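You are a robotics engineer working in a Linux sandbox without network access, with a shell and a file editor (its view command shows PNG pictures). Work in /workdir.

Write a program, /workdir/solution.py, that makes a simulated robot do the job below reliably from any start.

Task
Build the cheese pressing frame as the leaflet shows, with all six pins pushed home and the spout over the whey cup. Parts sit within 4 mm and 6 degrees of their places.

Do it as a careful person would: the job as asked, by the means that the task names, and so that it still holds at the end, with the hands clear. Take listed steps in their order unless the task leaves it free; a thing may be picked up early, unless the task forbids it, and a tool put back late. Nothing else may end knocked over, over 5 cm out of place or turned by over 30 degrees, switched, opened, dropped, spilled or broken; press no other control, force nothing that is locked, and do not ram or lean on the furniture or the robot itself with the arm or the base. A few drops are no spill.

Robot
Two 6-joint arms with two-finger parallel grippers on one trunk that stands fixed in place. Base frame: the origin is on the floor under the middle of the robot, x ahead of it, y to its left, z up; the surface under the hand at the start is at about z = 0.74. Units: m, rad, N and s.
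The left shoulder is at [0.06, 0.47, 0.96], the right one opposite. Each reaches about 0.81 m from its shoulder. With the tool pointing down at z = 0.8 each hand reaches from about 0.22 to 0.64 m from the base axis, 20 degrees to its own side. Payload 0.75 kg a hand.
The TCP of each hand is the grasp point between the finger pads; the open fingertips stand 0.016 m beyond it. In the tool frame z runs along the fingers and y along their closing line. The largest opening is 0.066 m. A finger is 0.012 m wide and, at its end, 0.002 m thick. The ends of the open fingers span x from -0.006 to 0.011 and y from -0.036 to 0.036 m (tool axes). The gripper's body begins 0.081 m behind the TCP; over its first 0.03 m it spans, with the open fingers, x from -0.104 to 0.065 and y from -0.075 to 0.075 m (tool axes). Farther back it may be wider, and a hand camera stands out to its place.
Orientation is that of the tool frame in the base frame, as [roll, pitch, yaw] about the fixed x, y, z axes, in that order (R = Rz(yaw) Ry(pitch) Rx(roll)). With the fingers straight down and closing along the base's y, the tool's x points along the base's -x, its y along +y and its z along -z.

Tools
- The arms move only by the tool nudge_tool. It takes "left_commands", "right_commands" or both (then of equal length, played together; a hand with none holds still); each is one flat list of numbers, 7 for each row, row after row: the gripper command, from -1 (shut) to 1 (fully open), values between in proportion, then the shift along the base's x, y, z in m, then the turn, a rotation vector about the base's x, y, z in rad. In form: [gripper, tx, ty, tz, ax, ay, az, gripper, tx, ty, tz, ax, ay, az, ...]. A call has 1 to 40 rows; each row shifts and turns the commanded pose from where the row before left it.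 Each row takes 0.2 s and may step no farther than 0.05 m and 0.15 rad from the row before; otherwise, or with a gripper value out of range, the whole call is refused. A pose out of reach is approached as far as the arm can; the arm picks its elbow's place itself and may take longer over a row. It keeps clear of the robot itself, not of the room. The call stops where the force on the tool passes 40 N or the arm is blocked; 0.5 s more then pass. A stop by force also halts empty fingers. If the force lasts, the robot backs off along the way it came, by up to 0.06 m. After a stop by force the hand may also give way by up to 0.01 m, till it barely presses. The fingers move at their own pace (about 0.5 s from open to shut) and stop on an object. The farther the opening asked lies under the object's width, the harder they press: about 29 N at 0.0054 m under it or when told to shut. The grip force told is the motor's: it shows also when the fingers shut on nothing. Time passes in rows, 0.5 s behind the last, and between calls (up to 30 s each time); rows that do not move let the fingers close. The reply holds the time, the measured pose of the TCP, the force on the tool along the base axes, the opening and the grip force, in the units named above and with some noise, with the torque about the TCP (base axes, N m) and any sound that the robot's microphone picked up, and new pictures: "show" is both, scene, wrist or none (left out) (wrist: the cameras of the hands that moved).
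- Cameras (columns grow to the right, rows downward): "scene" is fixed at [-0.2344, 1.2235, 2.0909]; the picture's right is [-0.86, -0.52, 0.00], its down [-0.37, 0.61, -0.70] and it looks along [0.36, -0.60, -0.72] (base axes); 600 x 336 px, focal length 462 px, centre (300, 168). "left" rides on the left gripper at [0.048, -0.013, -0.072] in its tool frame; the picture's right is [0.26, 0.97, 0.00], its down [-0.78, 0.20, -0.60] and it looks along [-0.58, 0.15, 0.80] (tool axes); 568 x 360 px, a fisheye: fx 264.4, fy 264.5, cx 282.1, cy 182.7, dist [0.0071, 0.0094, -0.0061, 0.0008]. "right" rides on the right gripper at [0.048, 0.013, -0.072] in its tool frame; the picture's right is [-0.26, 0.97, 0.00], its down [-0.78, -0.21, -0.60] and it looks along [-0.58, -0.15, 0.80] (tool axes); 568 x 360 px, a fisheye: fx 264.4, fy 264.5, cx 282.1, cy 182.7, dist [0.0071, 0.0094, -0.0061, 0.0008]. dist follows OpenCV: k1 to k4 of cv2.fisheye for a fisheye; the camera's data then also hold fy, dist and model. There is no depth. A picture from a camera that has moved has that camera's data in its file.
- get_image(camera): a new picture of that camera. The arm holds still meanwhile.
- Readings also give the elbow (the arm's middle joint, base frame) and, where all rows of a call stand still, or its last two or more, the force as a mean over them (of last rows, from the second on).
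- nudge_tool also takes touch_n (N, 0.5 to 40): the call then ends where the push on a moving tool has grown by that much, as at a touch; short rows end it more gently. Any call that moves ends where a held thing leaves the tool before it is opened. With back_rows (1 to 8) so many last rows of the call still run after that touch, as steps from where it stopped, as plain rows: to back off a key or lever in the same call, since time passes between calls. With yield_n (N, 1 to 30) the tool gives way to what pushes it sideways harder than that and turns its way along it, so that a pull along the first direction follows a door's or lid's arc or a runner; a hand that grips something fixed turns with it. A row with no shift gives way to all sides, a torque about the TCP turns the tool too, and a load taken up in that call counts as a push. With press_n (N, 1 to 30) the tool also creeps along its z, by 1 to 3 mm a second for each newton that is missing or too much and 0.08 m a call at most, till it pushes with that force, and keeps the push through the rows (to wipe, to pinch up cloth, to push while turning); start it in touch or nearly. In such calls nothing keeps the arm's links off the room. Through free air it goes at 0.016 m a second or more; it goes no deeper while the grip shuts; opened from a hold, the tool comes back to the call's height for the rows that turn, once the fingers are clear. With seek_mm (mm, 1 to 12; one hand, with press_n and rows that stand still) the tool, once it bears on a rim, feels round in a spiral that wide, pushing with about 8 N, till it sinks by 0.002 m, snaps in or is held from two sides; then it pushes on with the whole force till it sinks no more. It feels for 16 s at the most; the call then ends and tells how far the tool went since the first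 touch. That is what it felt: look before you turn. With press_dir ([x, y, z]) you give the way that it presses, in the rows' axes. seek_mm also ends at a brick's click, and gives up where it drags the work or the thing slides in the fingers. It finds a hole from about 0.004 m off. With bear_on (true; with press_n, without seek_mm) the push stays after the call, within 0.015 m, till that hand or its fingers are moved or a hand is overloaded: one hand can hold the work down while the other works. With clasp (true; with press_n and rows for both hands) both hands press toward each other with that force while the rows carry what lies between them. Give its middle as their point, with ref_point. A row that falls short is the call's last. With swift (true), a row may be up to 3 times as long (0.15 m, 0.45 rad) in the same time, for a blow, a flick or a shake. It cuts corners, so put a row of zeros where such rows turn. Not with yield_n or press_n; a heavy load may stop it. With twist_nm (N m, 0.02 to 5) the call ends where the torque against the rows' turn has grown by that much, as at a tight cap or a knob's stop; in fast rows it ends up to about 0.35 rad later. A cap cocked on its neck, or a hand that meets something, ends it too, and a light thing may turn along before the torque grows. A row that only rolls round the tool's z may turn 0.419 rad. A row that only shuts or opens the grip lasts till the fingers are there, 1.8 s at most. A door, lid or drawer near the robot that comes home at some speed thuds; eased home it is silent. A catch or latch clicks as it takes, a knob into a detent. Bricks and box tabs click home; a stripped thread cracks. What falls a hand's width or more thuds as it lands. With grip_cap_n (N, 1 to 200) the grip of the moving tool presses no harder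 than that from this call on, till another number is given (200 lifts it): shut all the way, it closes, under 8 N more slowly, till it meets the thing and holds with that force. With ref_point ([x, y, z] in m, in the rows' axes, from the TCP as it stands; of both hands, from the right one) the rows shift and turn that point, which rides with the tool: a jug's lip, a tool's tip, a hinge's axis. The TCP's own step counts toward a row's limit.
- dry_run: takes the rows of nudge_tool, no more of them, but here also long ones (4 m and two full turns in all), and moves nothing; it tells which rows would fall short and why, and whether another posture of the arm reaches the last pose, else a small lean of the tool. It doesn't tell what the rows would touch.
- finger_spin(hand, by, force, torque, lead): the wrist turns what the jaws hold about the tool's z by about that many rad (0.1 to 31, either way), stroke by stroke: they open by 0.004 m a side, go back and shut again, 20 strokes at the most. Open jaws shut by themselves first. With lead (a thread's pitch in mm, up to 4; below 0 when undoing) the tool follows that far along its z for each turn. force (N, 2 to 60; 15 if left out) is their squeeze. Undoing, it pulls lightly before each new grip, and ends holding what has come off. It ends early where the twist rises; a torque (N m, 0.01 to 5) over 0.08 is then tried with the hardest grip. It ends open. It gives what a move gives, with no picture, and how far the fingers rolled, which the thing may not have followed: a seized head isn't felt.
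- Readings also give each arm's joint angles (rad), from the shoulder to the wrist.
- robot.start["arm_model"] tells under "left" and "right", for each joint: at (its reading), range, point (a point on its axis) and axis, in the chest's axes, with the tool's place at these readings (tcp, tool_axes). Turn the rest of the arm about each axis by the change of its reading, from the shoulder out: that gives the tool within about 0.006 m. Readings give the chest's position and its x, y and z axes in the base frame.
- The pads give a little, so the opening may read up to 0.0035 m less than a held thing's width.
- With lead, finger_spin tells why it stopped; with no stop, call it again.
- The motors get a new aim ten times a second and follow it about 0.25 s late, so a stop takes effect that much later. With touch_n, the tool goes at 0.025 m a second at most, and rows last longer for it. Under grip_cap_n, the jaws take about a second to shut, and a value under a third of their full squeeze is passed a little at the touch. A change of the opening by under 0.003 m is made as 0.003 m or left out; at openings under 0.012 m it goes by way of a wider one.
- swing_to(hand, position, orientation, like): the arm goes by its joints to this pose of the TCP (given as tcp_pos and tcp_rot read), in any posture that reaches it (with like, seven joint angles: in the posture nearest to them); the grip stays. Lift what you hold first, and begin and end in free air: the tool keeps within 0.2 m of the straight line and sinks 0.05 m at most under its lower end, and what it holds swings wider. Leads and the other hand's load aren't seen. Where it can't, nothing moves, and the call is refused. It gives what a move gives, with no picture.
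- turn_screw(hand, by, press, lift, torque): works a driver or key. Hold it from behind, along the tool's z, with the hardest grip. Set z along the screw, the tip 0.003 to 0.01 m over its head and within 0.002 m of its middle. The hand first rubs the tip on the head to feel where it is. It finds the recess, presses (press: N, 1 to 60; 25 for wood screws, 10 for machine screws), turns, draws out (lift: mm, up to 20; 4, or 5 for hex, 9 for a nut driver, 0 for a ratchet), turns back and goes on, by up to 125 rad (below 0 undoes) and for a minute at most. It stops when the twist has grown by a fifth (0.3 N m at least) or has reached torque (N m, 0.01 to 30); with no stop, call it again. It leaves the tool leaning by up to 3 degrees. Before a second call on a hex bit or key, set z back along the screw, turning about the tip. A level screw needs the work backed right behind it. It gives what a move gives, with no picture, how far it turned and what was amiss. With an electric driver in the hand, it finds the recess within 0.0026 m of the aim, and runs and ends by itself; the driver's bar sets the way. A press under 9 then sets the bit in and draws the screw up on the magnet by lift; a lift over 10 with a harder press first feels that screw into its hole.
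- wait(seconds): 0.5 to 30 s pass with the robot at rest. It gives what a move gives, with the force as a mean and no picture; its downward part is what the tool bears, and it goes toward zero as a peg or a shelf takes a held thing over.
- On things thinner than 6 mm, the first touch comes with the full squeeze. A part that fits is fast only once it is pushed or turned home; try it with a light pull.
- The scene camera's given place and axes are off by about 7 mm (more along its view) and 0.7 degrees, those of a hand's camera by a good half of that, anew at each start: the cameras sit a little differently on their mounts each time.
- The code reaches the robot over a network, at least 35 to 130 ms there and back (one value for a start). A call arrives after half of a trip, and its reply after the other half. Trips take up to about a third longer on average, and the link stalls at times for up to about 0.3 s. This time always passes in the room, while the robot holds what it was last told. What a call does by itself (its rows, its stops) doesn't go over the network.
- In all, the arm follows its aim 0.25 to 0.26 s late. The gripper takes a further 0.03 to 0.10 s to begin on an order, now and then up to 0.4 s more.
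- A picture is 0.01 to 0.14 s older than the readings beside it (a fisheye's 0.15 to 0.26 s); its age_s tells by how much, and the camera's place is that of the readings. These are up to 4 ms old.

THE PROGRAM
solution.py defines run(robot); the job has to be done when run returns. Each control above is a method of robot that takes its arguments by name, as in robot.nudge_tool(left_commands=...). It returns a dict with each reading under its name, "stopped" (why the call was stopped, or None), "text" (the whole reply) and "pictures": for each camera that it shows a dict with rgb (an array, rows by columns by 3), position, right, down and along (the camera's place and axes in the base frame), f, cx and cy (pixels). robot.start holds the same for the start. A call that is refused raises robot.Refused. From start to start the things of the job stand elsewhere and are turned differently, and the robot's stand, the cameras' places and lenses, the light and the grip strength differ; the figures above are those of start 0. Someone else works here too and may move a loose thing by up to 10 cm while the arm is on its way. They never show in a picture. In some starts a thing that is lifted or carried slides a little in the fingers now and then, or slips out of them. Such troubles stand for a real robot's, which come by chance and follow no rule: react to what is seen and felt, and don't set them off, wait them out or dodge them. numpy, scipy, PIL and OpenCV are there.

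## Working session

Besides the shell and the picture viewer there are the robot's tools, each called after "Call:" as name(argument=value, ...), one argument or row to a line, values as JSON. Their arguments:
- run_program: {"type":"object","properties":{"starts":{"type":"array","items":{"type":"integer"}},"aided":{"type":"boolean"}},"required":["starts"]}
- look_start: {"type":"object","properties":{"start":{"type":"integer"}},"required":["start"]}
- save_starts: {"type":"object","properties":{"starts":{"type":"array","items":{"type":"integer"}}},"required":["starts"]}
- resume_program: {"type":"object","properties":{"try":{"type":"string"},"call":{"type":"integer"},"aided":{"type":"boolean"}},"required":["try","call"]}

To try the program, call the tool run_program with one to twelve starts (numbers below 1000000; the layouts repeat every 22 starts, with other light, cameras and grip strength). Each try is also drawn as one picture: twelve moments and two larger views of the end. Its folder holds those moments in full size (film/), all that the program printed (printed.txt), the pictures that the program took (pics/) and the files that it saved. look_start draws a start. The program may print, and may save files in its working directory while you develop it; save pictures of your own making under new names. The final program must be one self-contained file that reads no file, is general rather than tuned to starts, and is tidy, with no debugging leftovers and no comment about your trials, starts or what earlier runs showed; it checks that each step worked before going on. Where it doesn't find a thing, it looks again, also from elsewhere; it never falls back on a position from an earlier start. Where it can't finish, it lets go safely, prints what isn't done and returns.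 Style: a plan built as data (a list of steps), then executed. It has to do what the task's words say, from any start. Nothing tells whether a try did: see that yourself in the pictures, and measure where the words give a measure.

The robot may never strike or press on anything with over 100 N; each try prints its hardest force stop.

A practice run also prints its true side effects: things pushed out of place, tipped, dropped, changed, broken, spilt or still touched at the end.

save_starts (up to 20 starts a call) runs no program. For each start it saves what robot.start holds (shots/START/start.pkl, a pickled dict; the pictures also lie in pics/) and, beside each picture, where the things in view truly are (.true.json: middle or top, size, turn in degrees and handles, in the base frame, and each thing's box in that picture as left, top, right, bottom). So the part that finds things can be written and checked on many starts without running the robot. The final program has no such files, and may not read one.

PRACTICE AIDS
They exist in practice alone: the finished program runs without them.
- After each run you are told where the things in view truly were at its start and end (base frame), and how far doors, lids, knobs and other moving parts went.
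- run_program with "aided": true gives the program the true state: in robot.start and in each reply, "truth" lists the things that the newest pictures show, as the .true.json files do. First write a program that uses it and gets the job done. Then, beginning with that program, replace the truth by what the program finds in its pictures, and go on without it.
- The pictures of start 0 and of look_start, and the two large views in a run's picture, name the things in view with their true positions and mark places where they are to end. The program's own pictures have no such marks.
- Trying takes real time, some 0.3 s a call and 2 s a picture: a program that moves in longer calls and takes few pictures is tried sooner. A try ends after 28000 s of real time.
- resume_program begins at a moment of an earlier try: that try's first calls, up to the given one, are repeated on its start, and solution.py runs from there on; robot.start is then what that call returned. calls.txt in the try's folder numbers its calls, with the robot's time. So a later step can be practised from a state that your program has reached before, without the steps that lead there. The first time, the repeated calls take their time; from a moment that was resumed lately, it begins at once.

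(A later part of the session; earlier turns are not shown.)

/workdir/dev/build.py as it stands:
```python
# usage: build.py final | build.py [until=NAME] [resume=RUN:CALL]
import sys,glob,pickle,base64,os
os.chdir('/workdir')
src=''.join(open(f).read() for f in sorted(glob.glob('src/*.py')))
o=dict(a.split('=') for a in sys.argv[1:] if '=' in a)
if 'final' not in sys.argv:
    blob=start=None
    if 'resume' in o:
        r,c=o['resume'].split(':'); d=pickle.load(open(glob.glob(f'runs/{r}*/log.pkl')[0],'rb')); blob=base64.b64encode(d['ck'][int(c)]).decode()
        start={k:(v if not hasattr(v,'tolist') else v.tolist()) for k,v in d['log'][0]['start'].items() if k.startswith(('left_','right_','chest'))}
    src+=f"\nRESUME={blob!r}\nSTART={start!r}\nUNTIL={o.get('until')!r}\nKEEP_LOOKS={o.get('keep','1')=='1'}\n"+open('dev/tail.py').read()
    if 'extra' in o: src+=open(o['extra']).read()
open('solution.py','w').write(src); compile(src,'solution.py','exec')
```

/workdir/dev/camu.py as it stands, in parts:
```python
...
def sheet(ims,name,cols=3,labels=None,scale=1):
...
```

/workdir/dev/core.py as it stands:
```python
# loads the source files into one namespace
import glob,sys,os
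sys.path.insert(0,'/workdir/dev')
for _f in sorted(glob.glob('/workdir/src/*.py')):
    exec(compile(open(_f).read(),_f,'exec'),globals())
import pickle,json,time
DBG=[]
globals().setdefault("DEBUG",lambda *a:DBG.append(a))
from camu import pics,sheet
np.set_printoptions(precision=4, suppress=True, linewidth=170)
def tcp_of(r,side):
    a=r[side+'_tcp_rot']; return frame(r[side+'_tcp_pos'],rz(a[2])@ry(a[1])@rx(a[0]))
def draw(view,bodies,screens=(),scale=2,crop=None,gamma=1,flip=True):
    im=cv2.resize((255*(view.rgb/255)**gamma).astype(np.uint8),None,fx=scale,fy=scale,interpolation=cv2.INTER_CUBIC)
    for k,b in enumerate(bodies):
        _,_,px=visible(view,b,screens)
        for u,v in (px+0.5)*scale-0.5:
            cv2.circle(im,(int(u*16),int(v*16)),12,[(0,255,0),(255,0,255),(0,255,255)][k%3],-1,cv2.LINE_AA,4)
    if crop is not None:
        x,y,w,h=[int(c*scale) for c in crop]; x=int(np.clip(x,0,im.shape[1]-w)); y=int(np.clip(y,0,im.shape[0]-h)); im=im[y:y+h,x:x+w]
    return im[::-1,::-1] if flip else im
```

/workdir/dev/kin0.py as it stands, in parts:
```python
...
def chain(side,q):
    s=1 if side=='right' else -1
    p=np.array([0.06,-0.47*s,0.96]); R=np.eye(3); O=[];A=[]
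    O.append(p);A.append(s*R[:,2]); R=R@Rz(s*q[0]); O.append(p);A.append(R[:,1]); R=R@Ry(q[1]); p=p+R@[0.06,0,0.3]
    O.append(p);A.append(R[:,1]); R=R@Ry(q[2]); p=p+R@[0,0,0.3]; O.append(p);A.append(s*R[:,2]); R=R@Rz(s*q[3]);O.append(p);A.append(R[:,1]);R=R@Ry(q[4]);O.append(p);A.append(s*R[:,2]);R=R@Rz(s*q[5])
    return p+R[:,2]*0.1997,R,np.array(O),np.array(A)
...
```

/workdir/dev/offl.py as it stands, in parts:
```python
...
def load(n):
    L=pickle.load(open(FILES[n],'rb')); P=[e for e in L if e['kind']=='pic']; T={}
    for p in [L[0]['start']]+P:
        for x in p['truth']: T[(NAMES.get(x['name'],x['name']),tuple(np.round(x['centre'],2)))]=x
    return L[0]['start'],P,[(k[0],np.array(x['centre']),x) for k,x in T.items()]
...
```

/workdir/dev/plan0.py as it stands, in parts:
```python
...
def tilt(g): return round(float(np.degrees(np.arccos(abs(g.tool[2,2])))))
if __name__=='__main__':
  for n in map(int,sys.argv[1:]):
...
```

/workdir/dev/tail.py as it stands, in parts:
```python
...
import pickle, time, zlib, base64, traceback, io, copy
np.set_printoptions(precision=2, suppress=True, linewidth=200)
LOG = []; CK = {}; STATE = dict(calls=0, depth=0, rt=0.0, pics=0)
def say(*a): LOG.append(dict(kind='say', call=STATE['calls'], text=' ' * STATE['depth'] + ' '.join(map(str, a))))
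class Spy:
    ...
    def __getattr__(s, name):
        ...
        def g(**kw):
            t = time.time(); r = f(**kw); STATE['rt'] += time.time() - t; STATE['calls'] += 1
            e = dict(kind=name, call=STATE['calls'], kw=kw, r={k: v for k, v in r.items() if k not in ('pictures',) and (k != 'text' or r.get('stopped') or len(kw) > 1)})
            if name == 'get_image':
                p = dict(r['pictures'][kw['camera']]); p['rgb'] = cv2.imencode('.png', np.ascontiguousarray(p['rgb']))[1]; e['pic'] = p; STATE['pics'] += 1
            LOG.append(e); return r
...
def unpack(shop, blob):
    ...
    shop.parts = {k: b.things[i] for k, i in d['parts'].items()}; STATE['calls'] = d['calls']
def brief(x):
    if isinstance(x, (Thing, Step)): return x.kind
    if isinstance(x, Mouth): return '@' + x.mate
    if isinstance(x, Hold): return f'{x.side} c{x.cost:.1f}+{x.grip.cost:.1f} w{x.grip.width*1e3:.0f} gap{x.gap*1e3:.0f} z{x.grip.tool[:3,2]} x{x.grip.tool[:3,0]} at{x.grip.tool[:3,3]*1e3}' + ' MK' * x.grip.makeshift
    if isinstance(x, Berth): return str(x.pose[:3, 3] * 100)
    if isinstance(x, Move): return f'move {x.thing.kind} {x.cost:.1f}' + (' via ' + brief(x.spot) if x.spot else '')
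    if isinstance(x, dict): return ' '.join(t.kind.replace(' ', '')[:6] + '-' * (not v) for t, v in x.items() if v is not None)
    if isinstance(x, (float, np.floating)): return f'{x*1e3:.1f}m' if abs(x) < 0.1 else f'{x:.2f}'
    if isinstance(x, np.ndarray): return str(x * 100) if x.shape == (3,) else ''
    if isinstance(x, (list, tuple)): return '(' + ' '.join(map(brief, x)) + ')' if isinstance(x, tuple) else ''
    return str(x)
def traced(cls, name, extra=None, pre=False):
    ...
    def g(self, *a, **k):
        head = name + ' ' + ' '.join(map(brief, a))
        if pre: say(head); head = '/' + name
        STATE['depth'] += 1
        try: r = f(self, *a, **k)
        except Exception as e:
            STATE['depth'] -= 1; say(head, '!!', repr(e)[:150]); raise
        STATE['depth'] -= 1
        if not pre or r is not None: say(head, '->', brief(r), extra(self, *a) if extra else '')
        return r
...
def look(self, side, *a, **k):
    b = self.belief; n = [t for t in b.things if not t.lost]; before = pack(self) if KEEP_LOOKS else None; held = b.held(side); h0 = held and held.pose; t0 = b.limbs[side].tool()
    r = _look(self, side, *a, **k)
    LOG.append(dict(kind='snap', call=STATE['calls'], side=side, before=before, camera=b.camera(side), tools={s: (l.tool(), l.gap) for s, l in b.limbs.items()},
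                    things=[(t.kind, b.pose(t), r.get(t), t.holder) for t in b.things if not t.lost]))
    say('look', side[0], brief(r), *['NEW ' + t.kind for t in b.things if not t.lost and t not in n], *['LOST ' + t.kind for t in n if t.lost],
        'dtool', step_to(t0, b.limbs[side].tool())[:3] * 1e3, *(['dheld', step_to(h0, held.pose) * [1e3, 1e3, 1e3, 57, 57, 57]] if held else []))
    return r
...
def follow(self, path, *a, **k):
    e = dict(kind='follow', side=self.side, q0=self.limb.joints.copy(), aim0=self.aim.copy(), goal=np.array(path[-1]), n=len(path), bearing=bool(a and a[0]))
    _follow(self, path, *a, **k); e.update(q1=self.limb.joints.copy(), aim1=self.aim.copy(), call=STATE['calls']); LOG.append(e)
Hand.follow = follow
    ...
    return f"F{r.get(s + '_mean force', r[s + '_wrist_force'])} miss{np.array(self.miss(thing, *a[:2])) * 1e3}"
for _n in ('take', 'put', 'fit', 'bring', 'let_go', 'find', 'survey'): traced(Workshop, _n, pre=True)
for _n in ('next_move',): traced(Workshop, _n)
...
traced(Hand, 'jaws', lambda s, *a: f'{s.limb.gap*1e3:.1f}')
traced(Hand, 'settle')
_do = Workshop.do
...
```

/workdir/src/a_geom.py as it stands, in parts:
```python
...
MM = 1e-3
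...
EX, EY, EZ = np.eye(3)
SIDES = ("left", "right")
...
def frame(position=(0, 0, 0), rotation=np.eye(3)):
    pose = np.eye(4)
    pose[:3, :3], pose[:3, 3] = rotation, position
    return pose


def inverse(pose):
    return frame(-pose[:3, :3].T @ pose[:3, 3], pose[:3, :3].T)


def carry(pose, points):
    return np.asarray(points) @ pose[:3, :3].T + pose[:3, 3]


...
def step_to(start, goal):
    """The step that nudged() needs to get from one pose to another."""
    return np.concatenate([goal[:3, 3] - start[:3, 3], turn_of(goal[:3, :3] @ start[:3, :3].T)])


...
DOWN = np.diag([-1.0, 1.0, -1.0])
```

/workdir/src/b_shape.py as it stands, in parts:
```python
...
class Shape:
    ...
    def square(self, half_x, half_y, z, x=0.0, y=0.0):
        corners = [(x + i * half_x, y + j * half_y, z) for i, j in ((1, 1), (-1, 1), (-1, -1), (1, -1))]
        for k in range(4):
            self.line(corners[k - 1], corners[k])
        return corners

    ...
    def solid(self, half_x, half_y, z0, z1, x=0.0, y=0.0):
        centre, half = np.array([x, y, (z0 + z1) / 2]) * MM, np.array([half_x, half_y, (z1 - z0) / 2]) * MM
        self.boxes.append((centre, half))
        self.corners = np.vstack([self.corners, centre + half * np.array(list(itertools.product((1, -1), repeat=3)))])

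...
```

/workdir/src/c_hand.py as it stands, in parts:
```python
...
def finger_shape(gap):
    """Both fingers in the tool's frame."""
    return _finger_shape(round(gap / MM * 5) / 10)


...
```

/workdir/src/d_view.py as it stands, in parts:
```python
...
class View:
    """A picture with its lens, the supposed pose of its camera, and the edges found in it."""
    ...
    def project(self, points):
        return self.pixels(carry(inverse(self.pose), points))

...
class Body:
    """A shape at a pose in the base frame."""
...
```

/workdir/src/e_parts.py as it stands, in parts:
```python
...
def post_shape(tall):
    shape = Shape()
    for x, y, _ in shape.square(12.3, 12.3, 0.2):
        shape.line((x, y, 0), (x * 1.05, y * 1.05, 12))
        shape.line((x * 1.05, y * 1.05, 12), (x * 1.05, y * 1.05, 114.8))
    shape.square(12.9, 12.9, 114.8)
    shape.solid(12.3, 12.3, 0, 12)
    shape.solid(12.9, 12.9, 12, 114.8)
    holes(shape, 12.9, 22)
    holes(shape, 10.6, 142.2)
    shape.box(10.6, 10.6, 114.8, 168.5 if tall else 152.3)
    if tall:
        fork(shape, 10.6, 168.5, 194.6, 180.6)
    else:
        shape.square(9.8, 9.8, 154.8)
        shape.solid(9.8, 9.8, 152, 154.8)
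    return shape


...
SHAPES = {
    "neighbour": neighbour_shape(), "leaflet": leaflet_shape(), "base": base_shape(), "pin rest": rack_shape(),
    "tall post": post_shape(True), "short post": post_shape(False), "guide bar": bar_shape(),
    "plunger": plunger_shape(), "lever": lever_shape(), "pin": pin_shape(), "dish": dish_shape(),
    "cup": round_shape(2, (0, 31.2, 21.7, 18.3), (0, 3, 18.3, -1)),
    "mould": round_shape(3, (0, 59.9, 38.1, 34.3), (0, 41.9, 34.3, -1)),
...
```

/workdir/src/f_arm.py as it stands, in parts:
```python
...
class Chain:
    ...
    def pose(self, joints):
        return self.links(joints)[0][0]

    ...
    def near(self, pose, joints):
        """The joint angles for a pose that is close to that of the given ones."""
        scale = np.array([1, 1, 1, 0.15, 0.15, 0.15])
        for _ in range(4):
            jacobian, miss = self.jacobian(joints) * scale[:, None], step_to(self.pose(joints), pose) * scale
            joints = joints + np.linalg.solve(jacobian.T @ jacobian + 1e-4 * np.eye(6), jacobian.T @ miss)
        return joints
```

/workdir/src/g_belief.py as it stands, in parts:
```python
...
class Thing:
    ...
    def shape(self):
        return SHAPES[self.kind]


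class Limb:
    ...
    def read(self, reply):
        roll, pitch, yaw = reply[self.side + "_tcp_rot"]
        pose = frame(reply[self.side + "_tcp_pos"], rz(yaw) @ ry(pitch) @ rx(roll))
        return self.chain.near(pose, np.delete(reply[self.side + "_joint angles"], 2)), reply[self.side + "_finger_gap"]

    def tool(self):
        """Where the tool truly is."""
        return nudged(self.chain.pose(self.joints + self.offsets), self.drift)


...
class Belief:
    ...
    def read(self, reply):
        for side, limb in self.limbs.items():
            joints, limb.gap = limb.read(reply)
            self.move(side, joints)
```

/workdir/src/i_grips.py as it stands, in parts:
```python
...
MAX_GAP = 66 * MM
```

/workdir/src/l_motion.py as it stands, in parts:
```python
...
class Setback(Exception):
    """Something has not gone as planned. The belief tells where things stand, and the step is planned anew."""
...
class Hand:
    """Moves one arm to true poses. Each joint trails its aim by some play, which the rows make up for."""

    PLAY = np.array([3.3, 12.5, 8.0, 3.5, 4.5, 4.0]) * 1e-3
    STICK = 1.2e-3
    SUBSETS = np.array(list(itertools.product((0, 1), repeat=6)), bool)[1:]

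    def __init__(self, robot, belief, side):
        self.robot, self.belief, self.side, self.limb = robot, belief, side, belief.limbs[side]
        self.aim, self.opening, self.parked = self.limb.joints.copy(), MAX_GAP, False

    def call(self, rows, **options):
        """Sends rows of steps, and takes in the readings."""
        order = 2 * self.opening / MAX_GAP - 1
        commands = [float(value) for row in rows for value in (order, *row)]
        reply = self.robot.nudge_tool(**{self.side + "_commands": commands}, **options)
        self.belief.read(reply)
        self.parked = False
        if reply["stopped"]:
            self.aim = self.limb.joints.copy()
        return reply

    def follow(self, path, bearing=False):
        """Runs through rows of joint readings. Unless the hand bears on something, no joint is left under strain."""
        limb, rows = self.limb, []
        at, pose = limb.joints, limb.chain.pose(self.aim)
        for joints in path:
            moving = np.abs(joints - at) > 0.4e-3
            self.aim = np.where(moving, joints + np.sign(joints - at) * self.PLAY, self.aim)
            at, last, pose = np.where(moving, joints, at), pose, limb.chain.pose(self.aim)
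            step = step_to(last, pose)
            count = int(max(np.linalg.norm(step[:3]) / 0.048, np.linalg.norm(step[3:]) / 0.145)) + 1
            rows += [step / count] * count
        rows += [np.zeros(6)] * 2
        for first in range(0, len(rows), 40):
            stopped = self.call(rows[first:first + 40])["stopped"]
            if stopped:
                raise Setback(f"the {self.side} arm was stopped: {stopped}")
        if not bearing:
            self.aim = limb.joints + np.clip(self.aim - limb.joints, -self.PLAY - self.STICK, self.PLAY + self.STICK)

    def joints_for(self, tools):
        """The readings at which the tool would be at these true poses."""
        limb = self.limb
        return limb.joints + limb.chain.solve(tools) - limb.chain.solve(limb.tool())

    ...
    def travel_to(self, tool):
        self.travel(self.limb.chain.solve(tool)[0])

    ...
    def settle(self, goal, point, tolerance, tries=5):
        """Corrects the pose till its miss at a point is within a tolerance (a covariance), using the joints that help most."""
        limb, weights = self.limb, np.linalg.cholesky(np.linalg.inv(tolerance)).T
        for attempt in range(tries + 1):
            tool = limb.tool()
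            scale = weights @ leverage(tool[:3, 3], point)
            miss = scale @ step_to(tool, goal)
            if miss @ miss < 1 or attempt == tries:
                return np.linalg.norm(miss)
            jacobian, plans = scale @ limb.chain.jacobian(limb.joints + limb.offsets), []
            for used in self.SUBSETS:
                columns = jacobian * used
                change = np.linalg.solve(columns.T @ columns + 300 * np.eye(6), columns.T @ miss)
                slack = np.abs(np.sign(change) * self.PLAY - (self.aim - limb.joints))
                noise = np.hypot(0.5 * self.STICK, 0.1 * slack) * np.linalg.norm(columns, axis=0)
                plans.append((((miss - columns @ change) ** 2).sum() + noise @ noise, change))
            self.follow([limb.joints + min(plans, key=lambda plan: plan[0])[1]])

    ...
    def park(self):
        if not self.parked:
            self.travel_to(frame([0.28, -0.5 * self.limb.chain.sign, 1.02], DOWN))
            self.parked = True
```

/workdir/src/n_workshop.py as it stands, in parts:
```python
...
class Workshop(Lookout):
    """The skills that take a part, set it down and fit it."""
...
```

```bash
cd /workdir && cat runs/012_start33/trace.txt
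```

```text
0 survey 
3  look l  NEW base dtool [ 9.53  1.95 -0.89]
5  look l base NEW middling weight NEW pin NEW pin NEW pin NEW cup dtool [0.24 0.83 0.  ]
7  look l base pin pin pin NEW guide bar NEW tall post dtool [0.46 1.45 1.26]
9  look l base guideb tallpo pin pin pin cup NEW short post dtool [-0.51  0.82  0.21]
11  look l guideb shortp cup dtool [-0.39  0.76  0.03]
13  look l cup dtool [-0.25  0.98 -0.1 ]
15  look l base guideb tallpo shortp pin pin cup NEW plunger dtool [ 0.05  0.67 -0.64]
17  look l base plunge pin pin cup dtool [-1.53  0.22 -0.68]
21  look r  dtool [ 4.14 -4.29 -2.6 ]
23  look r base pin pin cup middli NEW follower dtool [-4.01  0.67 -1.21]
25  look r base plunge pin pin cup middli NEW dish NEW large weight NEW pin dtool [-0.92 -1.27  0.09]
27  look r base dish follow pin largew middli NEW mould NEW peg dtool [-1.29 -0.67  0.59]
29  look r peg follow pin largew NEW pin rest dtool [-1.04 -0.75  0.38]
31  look r pinres peg NEW pin NEW small weight dtool [-0.42 -0.18  0.17]
33  look r base pinres dish follow pin pin pin pin largew smallw dtool [-0.38 -0.48  0.34]
35  look r base pinres dish follow pin pin pin middli smallw dtool [ 0.79 -0.41  0.86]
38  look l base tallpo shortp mould follow pin NEW lever dtool [0.95 1.12 0.12]
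41  look r base pinres lever dish mould follow pin pin largew middli smallw NEW pin dtool [-0.69  0.24  0.19]
41  find base
41  /find -> True 
41  find pin rest
41  /find -> True 
41  find guide bar
41  /find -> True 
41  find lever
41  /find -> True 
41  find tall post
41  /find -> True 
41  find short post
41  /find -> True 
41  find plunger
41  /find -> True 
41  find dish
41  /find -> True 
41  find mould
41  /find -> True 
41  find follower
41  /find -> True 
41  find cup
41  /find -> True 
41  find peg
41  /find -> True 
41  find large weight
41  /find -> True 
41  find middling weight
41  /find -> True 
41  find small weight
41  /find -> True 
41  find pin
41  /find -> True 
41 ==== STEP short post call 41
41 next_move short post -> move short post 0.2 
41 take short post left c0.0+0.2 w26 gap46 z[ 0.    0.87 -0.5 ] x[-0.    0.5   0.87] at[ 0.   -7.56 98.67]
44  look l base lever guideb tallpo shortp dish plunge mould peg pin middli dtool [0.27 0.71 0.29]
45  jaws 45.8m -> None 45.9
47  look l base lever guideb tallpo shortp dish plunge mould peg middli dtool [-0.28  0.32  0.2 ]
51  settle  [52.46 39.37 76.14]  3 -> 1.83 
54  settle  [52.46 38.87 75.28]  3 -> 0.83 
55  jaws 0.0m -> None 25.5
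56  jaws 0.0m -> None 25.5
58  look l lever guideb tallpo shortp dish plunge mould middli dtool [-0.27  0.41  0.16] dheld [-0.67  0.5   0.41  0.2  -0.19 -0.45]
58 fit short post short post
58  bring short post [43.   -3.7  75.92]
61   look l base pinres shortp dish mould largew dtool [ 0.81  0.11 -0.09] dheld [ 1.09  0.4   2.24 -0.43  1.27 -0.  ]
61  /bring -> left c0.0+0.2 w26 gap34 z[ 0.    0.87 -0.5 ] x[0.01 0.5  0.87] at[-0.01 -8.37 98.84] 
63   settle  [43.03 -3.66 80.56]  1 -> 5.66 
63  line_up short post short post @base 46.4m 1 -> 5.66 F[4.88, -3.39, -1.89] miss[ 1.32 40.09]
65   settle  [43.02 -3.66 79.96]  2 -> 2.06 
65  line_up short post short post @base 40.4m 2 -> 2.06 F[2.56, -2.33, -1.94] miss[ 0.63 41.67]
66  look l base pinres shortp dish mould largew dtool [ 0.06  0.6  -0.16] dheld [-1.69 -0.39 -1.28  0.03 -1.1   0.22]
71   settle  [43.03 -3.66 79.76]  5 -> 3.19 
71  line_up short post short post @base 38.4m -> 3.19 F[-0.11, 0.39, 1.27] miss[ 1.02 37.61]
72  push short post short post @base 29.4m -> -2.0m F[0.73, -0.82, 2.38] miss[ 1.43 27.37]
73  push short post short post @base 13.4m -> -1.6m F[1.62, -1.25, 2.1] miss[ 1.56 11.78]
74  push short post short post @base -2.2m -> 2.2m F[-5.8, 5.52, 5.32] miss[ 1.64 -0.04]
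75  look l base pinres shortp dish mould pin largew middli smallw dtool [0.11 0.48 0.01] dheld [ 0.42  0.33  0.29 -0.2   0.19 -0.09]
76  push short post short post @base 0.2m -> 0.2m F[6.99, -5.94, -2.38] miss[1.79 0.33]
76  let_go short post 33.8m 
77   jaws 33.8m -> None 33.6
78  /let_go -> <<run_path>.Hand object at 0x7fb87e97e120> 
79  look l base pinres shortp dish mould follow pin pin middli smallw dtool [-0.04  0.63 -0.48]
```

View /workdir/runs/012_start33/film.png

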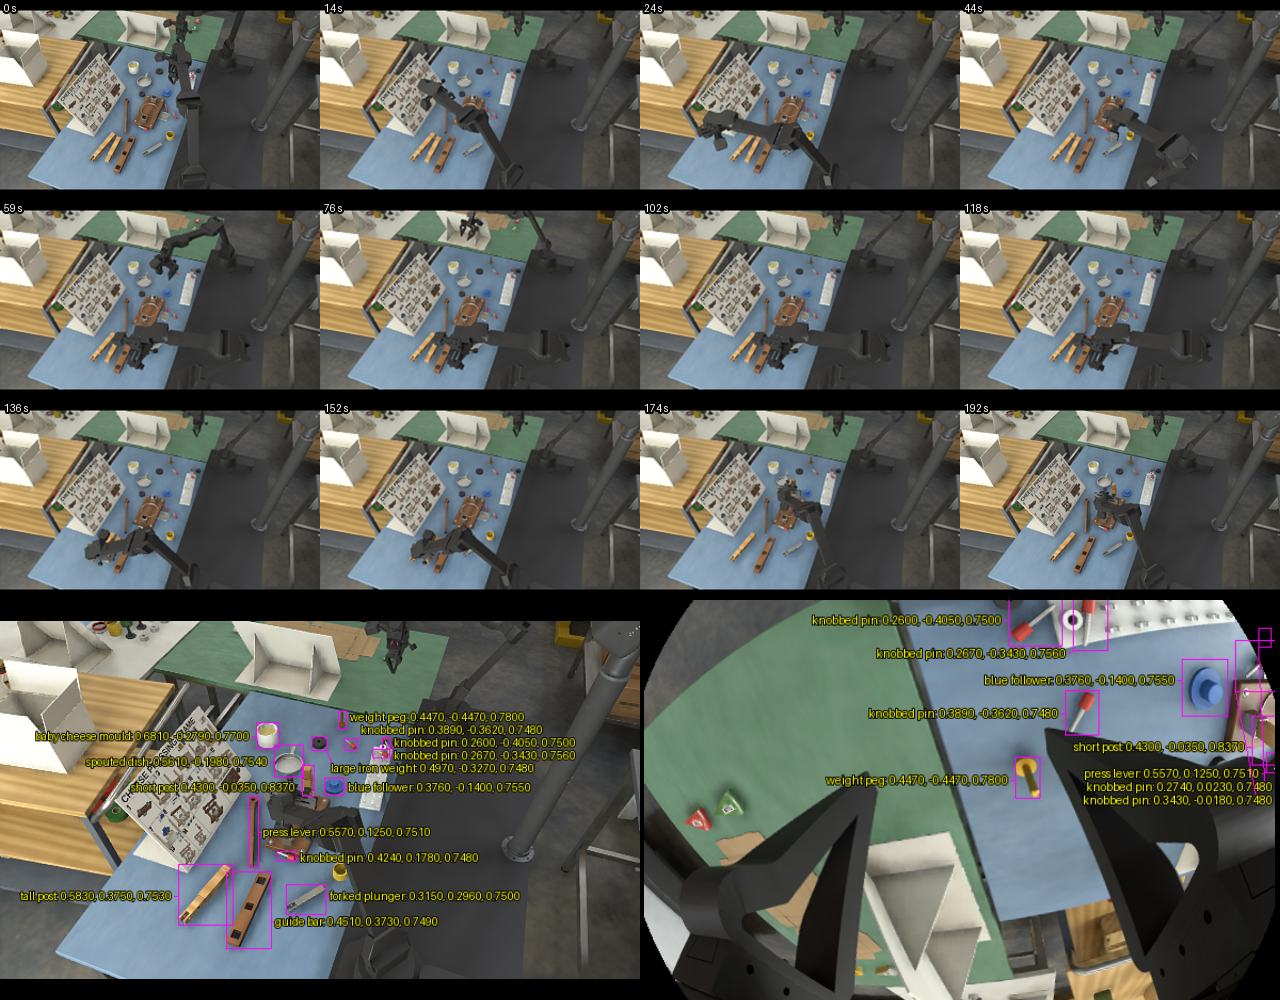

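```bash
cd /workdir && cat > dev/lg.py <<'E'
from core import *
import glob,zlib,types
os.chdir('/workdir')
def log(r): return pickle.load(open(glob.glob(f'runs/{r}*/log.pkl')[0],'rb'))['log']
def pic(L,c):
    p=dict(next(e for e in L if e['kind']=='get_image' and e['call']==c)['pic']); p['rgb']=cv2.imdecode(p['rgb'],1); return p
def snap(L,c): return next(e for e in L if e['kind']=='snap' and e['call']==c)
def overlay(L,c,scale=1,crop=None,lines=True,focus=None,size=(240,180),gamma=0.85):
    s=snap(L,c); v=View(pic(L,c)); v.pose=s['camera']
    B=[Body(SHAPES[k],p) for k,p,r,h in s['things']]; H=[Body(finger_shape(g),t) for t,g in s['tools'].values()]
    if focus is not None:
        k,p,*_=next((t for t in s['things'] if t[3]),None) if focus[0]=='held' else min((t for t in s['things'] if t[0]==focus[0]),key=lambda t:np.linalg.norm(t[1][:3,3]-v.pose[:3,3]))
        px=v.project(carry(p,np.array(focus[1])*MM)); crop=(px[0]-size[0]/2,px[1]-size[1]/2,*size)
    return np.ascontiguousarray(draw(v,B+H if lines else [],B+H,scale=scale,crop=crop,gamma=gamma))
def belief_at(L,c):
    g={}; exec(open('dev/tail.py').read().split('def brief')[0],globals())
    st=dict(L[0]['start']); st['pictures']={s:dict(rgb=np.zeros((8,8,3)),f=1,cx=0,cy=0,position=[0,0,0],right=EX,down=EY,along=EZ) for s in SIDES}
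    shop=Workshop(types.SimpleNamespace(start=st)); unpack(shop,snap(L,c)['before'] if not isinstance(c,bytes) else c); return shop
if __name__=='__main__':
    # lg.py RUN calls... [s=scale] [raw] [f=kind:x,y,z] [w=W,H]
    L=log(sys.argv[1]); o=dict(a.split('=') for a in sys.argv[2:] if '=' in a); C=[int(a) for a in sys.argv[2:] if a.isdigit()]
    f=o.get('f'); f=f and (f.split(':')[0].replace('_',' '),eval(f.split(':')[1]) if ':' in f else (0,0,0))
    ims=[overlay(L,c,float(o.get('s',2 if f else 1)),lines=l,focus=f,size=eval(o.get('w','240,180'))) for l in ((False,) if 'raw' in sys.argv else (False,True) if 'both' in sys.argv else (True,)) for c in C]
    sheet(ims,'v/a.png',int(o.get('c',min(len(ims),len(C) if 'both' in sys.argv and len(C)>1 else 3 if f else 2))),C*2)
E
cat > dev/t.py <<'E'
from lg import *
L=log('012'); f=lambda v:' '.join(f'{1000*x:5.1f}' for x in v)
for e in L:
    if e['kind']=='follow' and e['call']>41: print(e['call'],e['n'],'want',f(e['goal']-e['q0']),'| err',f(e['q1']-e['goal']),'| play',f(e['aim1']-e['q1']))
shop=belief_at(L,79)
for c in (44,47,58,61,66,75):
    shop=belief_at(L,c); l=shop.belief.limbs['left']; print(c,f(l.chain.near(View(pic(L,c)).pose@inverse(l.nominal),l.joints)-l.joints))
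E
python dev/t.py; python dev/lg.py 012 47 58 61 66 75 79
```

```text
42 20 want -721.3 -376.0 -118.9  -7.3 301.5 -182.5 | err   4.3  -2.1   3.5  -3.5  -3.2   7.3 | play  -4.5 -10.4  -9.2   0.2   5.7  -5.2
43 32 want  31.7 1098.6 -565.5 597.3 -376.4 -1874.0 | err   0.3  14.2  -0.8   3.6  11.5  -3.7 | play   3.0  -1.7  -7.2  -0.1  -5.7  -0.3
46 8 want  38.4  47.4  21.8  37.6 -93.1 -26.6 | err  -0.1  13.1  -1.5  -0.7   4.0  -0.1 | play   3.4  -0.6   9.2   4.2  -5.7  -3.9
48 3 want  13.4  10.3  -0.0  12.8 -26.1  -4.1 | err  -1.7  12.4   2.4   4.9  -2.5 -13.6 | play   4.5   0.1   2.1  -1.4  -2.0   5.2
49 1 want   1.0 -13.2   0.0  -1.3   0.0   9.1 | err  -0.9  13.2   0.5   2.5  -1.7  -1.4 | play   4.2 -13.7   1.6  -4.7  -0.4   5.2
50 1 want   0.0 -12.9   0.0   0.0   1.9   0.0 | err   0.0   4.1   0.8  -4.8   0.2   5.3 | play   4.1 -13.7   0.8   0.1   4.3  -0.1
51 1 want   0.0  -4.6   0.0   4.9  -1.4  -4.8 | err   0.7   4.3  -0.7  -0.5   0.9   2.6 | play   3.4 -13.7   1.4   4.0  -5.4  -5.2
52 3 want  11.6  15.9  -4.2   4.9 -16.6  -2.8 | err  -0.8  -4.2  -1.5   0.9   1.0  -0.5 | play   4.1  13.7  -6.5   2.6  -5.5  -3.5
53 1 want   0.0   5.3   0.0   0.0   1.5   0.0 | err  -0.1  -3.7   1.3   1.4   2.2  -2.4 | play   4.2  13.7  -7.8   1.1   2.3  -1.1
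54 1 want   0.0   3.2   0.0   0.0  -3.6   0.0 | err   0.2  -0.6  -1.3   0.6   2.7  -2.5 | play   4.0  13.1  -6.5   0.6  -5.7   1.4
57 7 want   0.0 -55.6   4.0 -21.7  40.8  38.4 | err   0.3   9.5  -1.0  -1.4   4.0   6.3 | play   3.2 -13.7   9.0  -2.1   0.5  -2.3
60 48 want 758.6 -38.0 -187.2 664.9 -233.7 3395.9 | err -12.3  25.6 -50.1 -68.0  51.0  62.8 | play   4.5 -13.1   9.2   4.7  -5.7  -5.2
62 5 want  18.9  -9.9  60.0  63.4 -76.1 -72.2 | err  -5.8  13.2 -20.4  -4.2   6.1   6.6 | play   4.5 -13.7   9.2   4.7  -5.7  -5.2
63 1 want   4.7 -10.2  14.4   0.0   0.0  -2.4 | err   0.6   8.2   5.3   8.3  -8.1  -1.6 | play   2.7 -13.7   2.7  -3.6   2.4  -2.4
64 1 want   0.0   0.0   0.0   7.5   2.1 -17.5 | err  -0.5   0.5  -0.2   5.9   2.2  -6.0 | play   3.2 -13.7   2.9  -2.4   2.3   2.0
65 1 want   0.0   0.0   0.0  -5.0   0.0   2.0 | err   0.1  -0.4   0.4   5.0  -0.1  -1.9 | play   3.1 -13.3   2.5  -4.7   2.4   5.2
67 1 want   0.0   7.6   0.0  20.8   0.0 -11.1 | err   1.8   4.8  -2.1  -8.3   0.6   6.8 | play   2.1   7.7  -0.1   4.7   3.6  -5.2
68 1 want  -6.1   0.0   0.0  16.5  11.7 -19.7 | err  -2.6   2.2  -0.9  13.2   2.1 -14.3 | play  -0.7   5.5   0.9  -4.7   2.4   5.2
69 1 want   0.0   0.0   0.0  -8.1   4.8   7.7 | err  -0.0   0.5   1.6   0.8  -3.8   0.9 | play  -0.7   5.0  -0.7  -4.3   5.7   3.1
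70 1 want   0.0   0.0   0.0   3.0   3.0  -4.8 | err  -0.1   0.6  -0.4  -4.3   7.2   5.5 | play  -0.6   4.4  -0.3   4.7  -2.7  -5.2
71 1 want   0.0   0.0   0.0   4.1  -6.8  -5.6 | err  -0.2   0.2   0.8   8.5   0.4 -10.8 | play  -0.4   4.2  -1.0  -4.7  -4.9   5.2
72 5 want   5.9   7.1  11.1  11.2 -21.3 -14.0 | err  -1.2   3.6   2.2   5.8   6.0  -7.3 | play   4.5   8.9   5.8  -2.3 -10.5   3.3
73 7 want   1.4  27.1   1.3  32.3 -11.4 -43.5 | err  -0.2   0.1   7.7  10.3   3.0 -16.8 | play   3.5  12.4   0.1  -6.8  -7.5  12.8
74 7 want   0.4  31.3  -7.4  25.4  -6.7 -30.6 | err   1.8  -2.6  -0.6   3.9  -0.4   3.6 | play   1.5  15.1  -7.4  -0.4  -4.1  -7.6
76 2 want   0.2  -3.6   2.3  -9.2  -5.3   5.0 | err   3.4  -0.3   1.3   6.0  -3.3  -2.7 | play  -1.5 -12.2   6.7  -9.5  -1.2   6.7
78 13 want -84.8 -148.8 168.7 -20.2  65.0 -41.5 | err  -2.2   5.1   4.2  -0.7   7.2  -6.2 | play  -1.1 -13.7   3.8  -2.8  -2.7   2.2
44  -0.6  -2.2   3.4  -0.1  -2.8  -2.0
47  -0.1  -3.3   4.7   0.8  -3.6  -1.0
58  -0.5  -4.4   6.3   0.7  -4.9  -1.8
61  -1.4  -1.1   4.9   6.0  -1.2  -8.3
66  -0.8  -1.5   4.7   4.4  -1.8  -6.6
75  -0.6  -1.4   3.8   4.6  -0.0  -6.6
```

View /workdir/v/a.png

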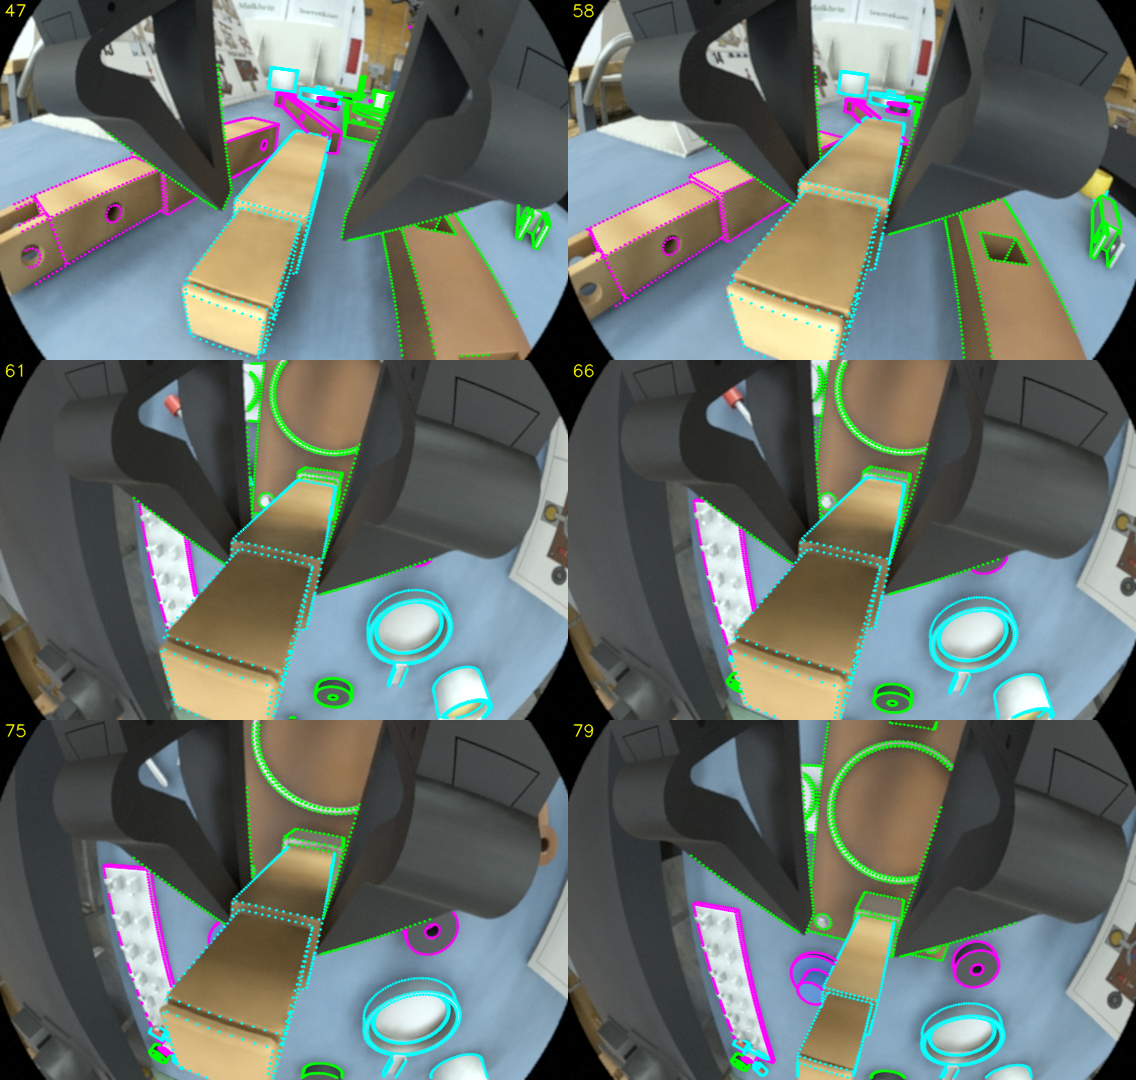

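```bash
cd /workdir && cat > dev/t.py <<'E'
from lg import *
L=log('012'); f=lambda v:' '.join(f'{1000*x:5.1f}' for x in v); last=None
shop=belief_at(L,79)
for e in L:
    if e['kind']=='nudge_tool': last=e['r']
    if e['kind']=='get_image' and e['call']%3!=1:
        s=e['kw']['camera']; print(e['call'],s[0],f(step_to(shop.belief.limbs[s].nominal,inverse(tcp_of(last,s))@View(pic(L,e['call'])).pose)))
E
python dev/t.py; python dev/lg.py 012 47 66 79 both f=short_post:0,0,135 s=3 w=140,150
```

```text
3 l  -0.2   0.3  -0.2  -0.8   1.6  -1.7
5 l  -0.5   0.3  -0.4   0.2   0.5   1.6
9 l  -1.1  -0.7  -0.4   0.7   2.0  -0.4
11 l  -1.2  -0.3  -0.1   0.3   3.0  -0.6
15 l  -1.1  -0.4  -0.3  -0.3   1.6   1.0
17 l  -0.6   0.2  -0.2   1.6  -0.2   0.2
21 r   0.1   0.3   0.1   0.9   1.3  -1.3
23 r  -1.7  -0.1  -0.2   0.4   1.8  -1.0
27 r  -1.1  -0.2  -0.4   0.3   1.1  -0.4
29 r  -1.1  -0.2   0.1  -0.1   1.8  -0.5
33 r  -1.4   0.2  -0.2   0.5   1.5   0.4
35 r  -1.2  -0.2  -0.4   0.2   1.0   0.5
38 l   0.1  -0.3   0.0  -1.4  -0.1  -0.7
41 r  -0.2   0.2   0.6   1.5   0.0  -0.3
44 l   0.2  -0.4  -0.3  -1.8   1.2   0.8
47 l  -0.1  -0.6  -0.4  -2.4   1.0  -0.3
66 l  -0.7   0.1  -0.5   2.1   0.4   0.9
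75 l  -0.4   0.3  -0.5   0.9   1.2   1.3
```

View /workdir/v/a.png

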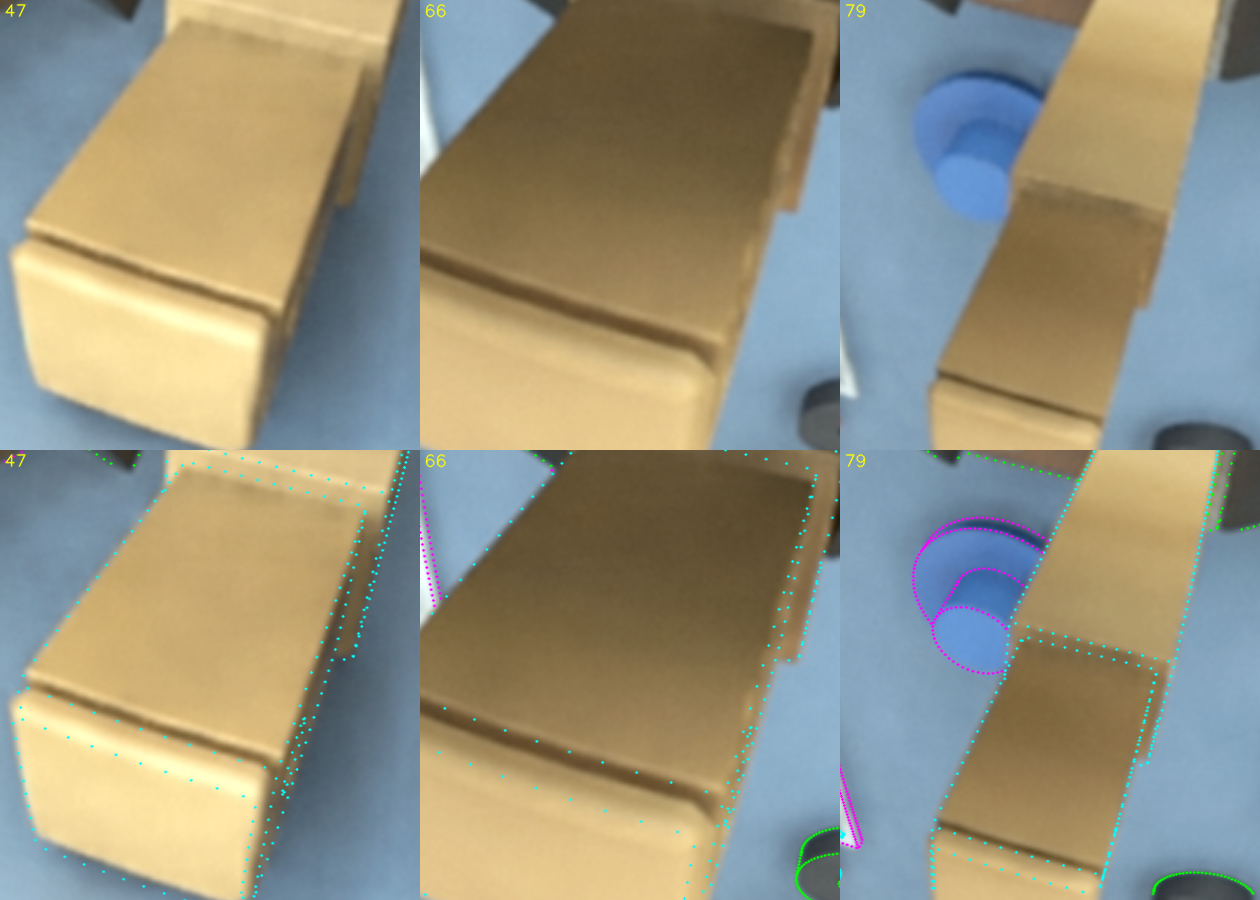

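```bash
cd /workdir && python - <<'E'
p='src/l_motion.py'; s=open(p).read()
s=s.replace('''        self.aim, self.opening, self.parked = self.limb.joints.copy(), MAX_GAP, False
''','''        self.aim, self.play = self.limb.joints.copy(), np.zeros(6)
        self.opening, self.parked = MAX_GAP, False
''')
s=s.replace('''            self.aim = self.limb.joints.copy()
        return reply''','''            self.aim, self.play = self.limb.joints.copy(), np.zeros(6)
        return reply''')
a=s.index("        limb, rows = self.limb, []"); b=s.index("    def joints_for")
s=s[:a]+'''        limb, rows, run = self.limb, [], np.zeros(6)
        at, pose = limb.joints, limb.chain.pose(self.aim)
        for joints in path:
            change = np.where(np.abs(joints - at) > 0.4e-3, joints - at, 0)
            play = np.where(change == 0, self.play, np.sign(change) * self.PLAY)
            run = np.where(run * change < 0, 0, run) + change
            at, self.aim, self.play = at + change, self.aim + change + play - self.play, play
            last, pose = pose, limb.chain.pose(self.aim)
            step = step_to(last, pose)
            count = int(max(np.linalg.norm(step[:3]) / 0.048, np.linalg.norm(step[3:]) / 0.145)) + 1
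            rows += [step / count] * count
        rows += [np.zeros(6)] * self.REST
        for first in range(0, len(rows), 40):
            stopped = self.call(rows[first:first + 40])["stopped"]
            if stopped:
                raise Setback(f"the {self.side} arm was stopped: {stopped}")
        short = at - limb.joints
        if bearing:
            self.play = self.play + short
        else:
            moved = (run - short) * np.sign(run) > self.STICK
            self.play = np.where(moved, self.play, np.clip(self.play + short, -self.PLAY - self.STICK, self.PLAY + self.STICK))

'''+s[b:]
s=s.replace("    STICK = 1.2e-3\n","    STICK, REST = 1.2e-3, 1\n").replace("(self.aim - limb.joints))","self.play)")
open(p,'w').write(s)
p='src/e_parts.py'; s=open(p).read()
s=s.replace("168.5 if tall else 152.3","168.5 if tall else 151.6").replace("shape.square(9.8, 9.8, 154.8)\n        shape.solid(9.8, 9.8, 152, 154.8)","shape.square(10.1, 10.1, 154.8)\n        shape.solid(10.1, 10.1, 151, 154.8)")
open(p,'w').write(s)
p='dev/tail.py'; s=open(p).read()
s=s.replace("e = dict(kind=name, call=STATE['calls'],","e = dict(kind=name, rt=time.time() - t, call=STATE['calls'],")
s=s.replace("aim0=self.aim.copy()","play0=self.play.copy(), aim0=self.aim.copy()").replace("aim1=self.aim.copy()","play1=self.play.copy(), aim1=self.aim.copy()")
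s=s.replace("'let_go', 'find', 'survey'","'survey'")
s=s.replace("traced(Hand, 'settle')","traced(Hand, 'settle', pre=None)")
s=s.replace("head = name + ' ' + ' '.join(map(brief, a))","head = name + ' ' + ' '.join(map(brief, a if name in ('take', 'put', 'next_move', 'jaws') else a[3:] if name in ('line_up', 'push') else ()))")
s=s.replace("say('look', side[0], brief(r),","say('look', side[0], sum(v is True for v in r.values()), *['-' + t.kind for t, v in r.items() if v is False], *([f'held:{r.get(held)}'] if held else []),")
s=s.replace("        if not pre or r is not None: say(","        if pre is None and STATE['depth'] > 1: return r\n        if not pre or r is not None: say(")
s=s.replace("np.set_printoptions(precision=2,","np.set_printoptions(precision=1,").replace("z{x.grip.tool[:3,2]} x{x.grip.tool[:3,0]} at{x.grip.tool[:3,3]*1e3}","z{np.round(x.grip.tool[:3,2]*100).astype(int)} x{np.round(x.grip.tool[:3,0]*100).astype(int)} at{np.round(x.grip.tool[:3,3]*1e3).astype(int)}")
open(p,'w').write(s)
E
cat > dev/x1.py <<'E'
def run(robot):
    shop=Workshop(robot); h=shop.hands['left']; l=h.limb; f=lambda v:' '.join(f'{1000*x:5.1f}' for x in v)
    shop.hands['right'].park()
    for p in ((0.4,0.3,1.0),(0.3,0.45,0.95),(0.5,0.4,0.95)):
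        t=time.time(); c=shop.belief; h.travel_to(frame(p,DOWN)); q=l.joints; T=l.tool(); print('travel',time.time()-t)
        for k in range(2):
            t=time.time(); v=View(robot.get_image(camera='left')['pictures']['left']); print('pic',f(l.chain.near(v.pose@inverse(l.nominal),q)-q),f(step_to(T,v.pose@inverse(l.nominal))),round(time.time()-t,1))
        for w in (0.5,5):
            t=time.time(); r=robot.wait(seconds=w); print('wait',f(l.read(r)[0]-q),r['clock'],round(time.time()-t,1))
        shop.belief.read(r)
    rng=np.random.default_rng(0); t=time.time()
    for k in range(40):
        d=rng.choice([-1,1,0],6)*rng.choice([.003,.008,.02],6); h.follow([l.joints+d])
    print(time.time()-t); pickle.dump(dict(log=LOG),open('log.pkl','wb'))
E
python dev/build.py extra=dev/x1.py
```

```text
(no output)
```

Call:
run_program(
  starts=[33],
)

```text
start 33: the program ran to its end; ended at 79 s after 56 calls; force stops 0; side effects: none; picture: runs/013_start33/film.png
truly, at the start (base frame, m): tall post middle [0.583, 0.375, 0.753], turned 78.0 degrees; short post middle [0.522, 0.37, 0.753], turned 90.0 degrees; spouted dish middle [0.561, -0.198, 0.754], turned 6.0 degrees; baby cheese mould middle [0.681, -0.279, 0.77], turned 107.0 degrees; blue follower middle [0.376, -0.14, 0.755], turned -164.0 degrees; guide bar middle [0.451, 0.373, 0.749], turned -88.0 degrees; forked plunger middle [0.315, 0.296, 0.75], turned -127.0 degrees; press lever middle [0.557, 0.125, 0.751], turned -67.0 degrees; weight peg middle [0.447, -0.447, 0.78], turned -175.0 degrees; knobbed pin middle [0.424, 0.178, 0.748], turned -96.0 degrees; knobbed pin middle [0.274, 0.023, 0.748], turned -134.0 degrees; knobbed pin middle [0.343, -0.018, 0.748],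 turned -149.0 degrees; knobbed pin middle [0.26, -0.405, 0.75], turned 32.0 degrees; knobbed pin middle [0.267, -0.343, 0.756], turned -104.0 degrees; knobbed pin middle [0.389, -0.362, 0.748], turned -123.0 degrees; large iron weight middle [0.497, -0.327, 0.748], turned -112.0 degrees
truly, at the end (base frame, m): tall post middle [0.583, 0.375, 0.753], turned 78.0 degrees; short post middle [0.522, 0.37, 0.753], turned 90.0 degrees; spouted dish middle [0.561, -0.198, 0.754], turned 6.0 degrees; baby cheese mould middle [0.681, -0.279, 0.77], turned 107.0 degrees; blue follower middle [0.376, -0.14, 0.755], turned -164.0 degrees; guide bar middle [0.451, 0.373, 0.749], turned -88.0 degrees; forked plunger middle [0.315, 0.296, 0.75], turned -127.0 degrees; press lever middle [0.557, 0.125, 0.751], turned -67.0 degrees; weight peg middle [0.447, -0.447, 0.78], turned -175.0 degrees; knobbed pin middle [0.424, 0.178, 0.748], turned -96.0 degrees; knobbed pin middle [0.274, 0.023, 0.748], turned -134.0 degrees; knobbed pin middle [0.343, -0.018, 0.748], turned -149.0 degrees; knobbed pin middle [0.26, -0.405, 0.75], turned 32.0 degrees; knobbed pin middle [0.267, -0.343, 0.756], turned -104.0 degrees; knobbed pin middle [0.389, -0.362, 0.748], turned -123.0 degrees; large iron weight middle [0.497, -0.327, 0.748], turned -112.0 degrees
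travel 5.671488523483276
pic   0.1   0.4  -1.0  -0.5   2.3   0.5  -0.2   0.1   0.1   1.2   1.4   0.3 1.5
pic   0.1   0.4  -1.0  -0.5   2.3   0.5  -0.2   0.1   0.1   1.2   1.4   0.3 1.0
wait  -0.1  -0.4   0.6   0.0  -0.1  -0.1 12.8 0.9
wait  -0.0  -3.0   3.4   0.0  -0.5  -0.0 18.4 4.1
travel 3.8443024158477783
pic  -1.4  -0.0   0.1  -0.7   0.5  -0.7  -0.1   0.5  -0.0   0.7   0.5   0.5 1.0
pic  -1.4  -0.0   0.1  -0.7   0.5  -0.7  -0.1   0.5  -0.0   0.7   0.5   0.5 0.9
wait  -0.4  -0.6   0.9   0.0  -0.3  -0.4 23.9 0.9
wait   0.6  -1.7   3.3   0.0  -1.5   0.6 29.5 4.3
travel 4.515402793884277
pic  -0.3   0.4  -1.2  -0.9   1.7  -0.5   0.0   0.3   0.2   1.0   0.7  -0.5 1.3
pic  -0.3   0.7  -1.7  -0.9   1.9  -0.5   0.1   0.3   0.2   1.0   0.7  -0.5 0.8
wait  -0.1   0.6  -1.2  -0.0   0.7  -2.0 35.8 0.8
wait   0.5   3.4  -6.7  -0.0   3.3  -1.5 41.3 3.9
35.272634744644165
```

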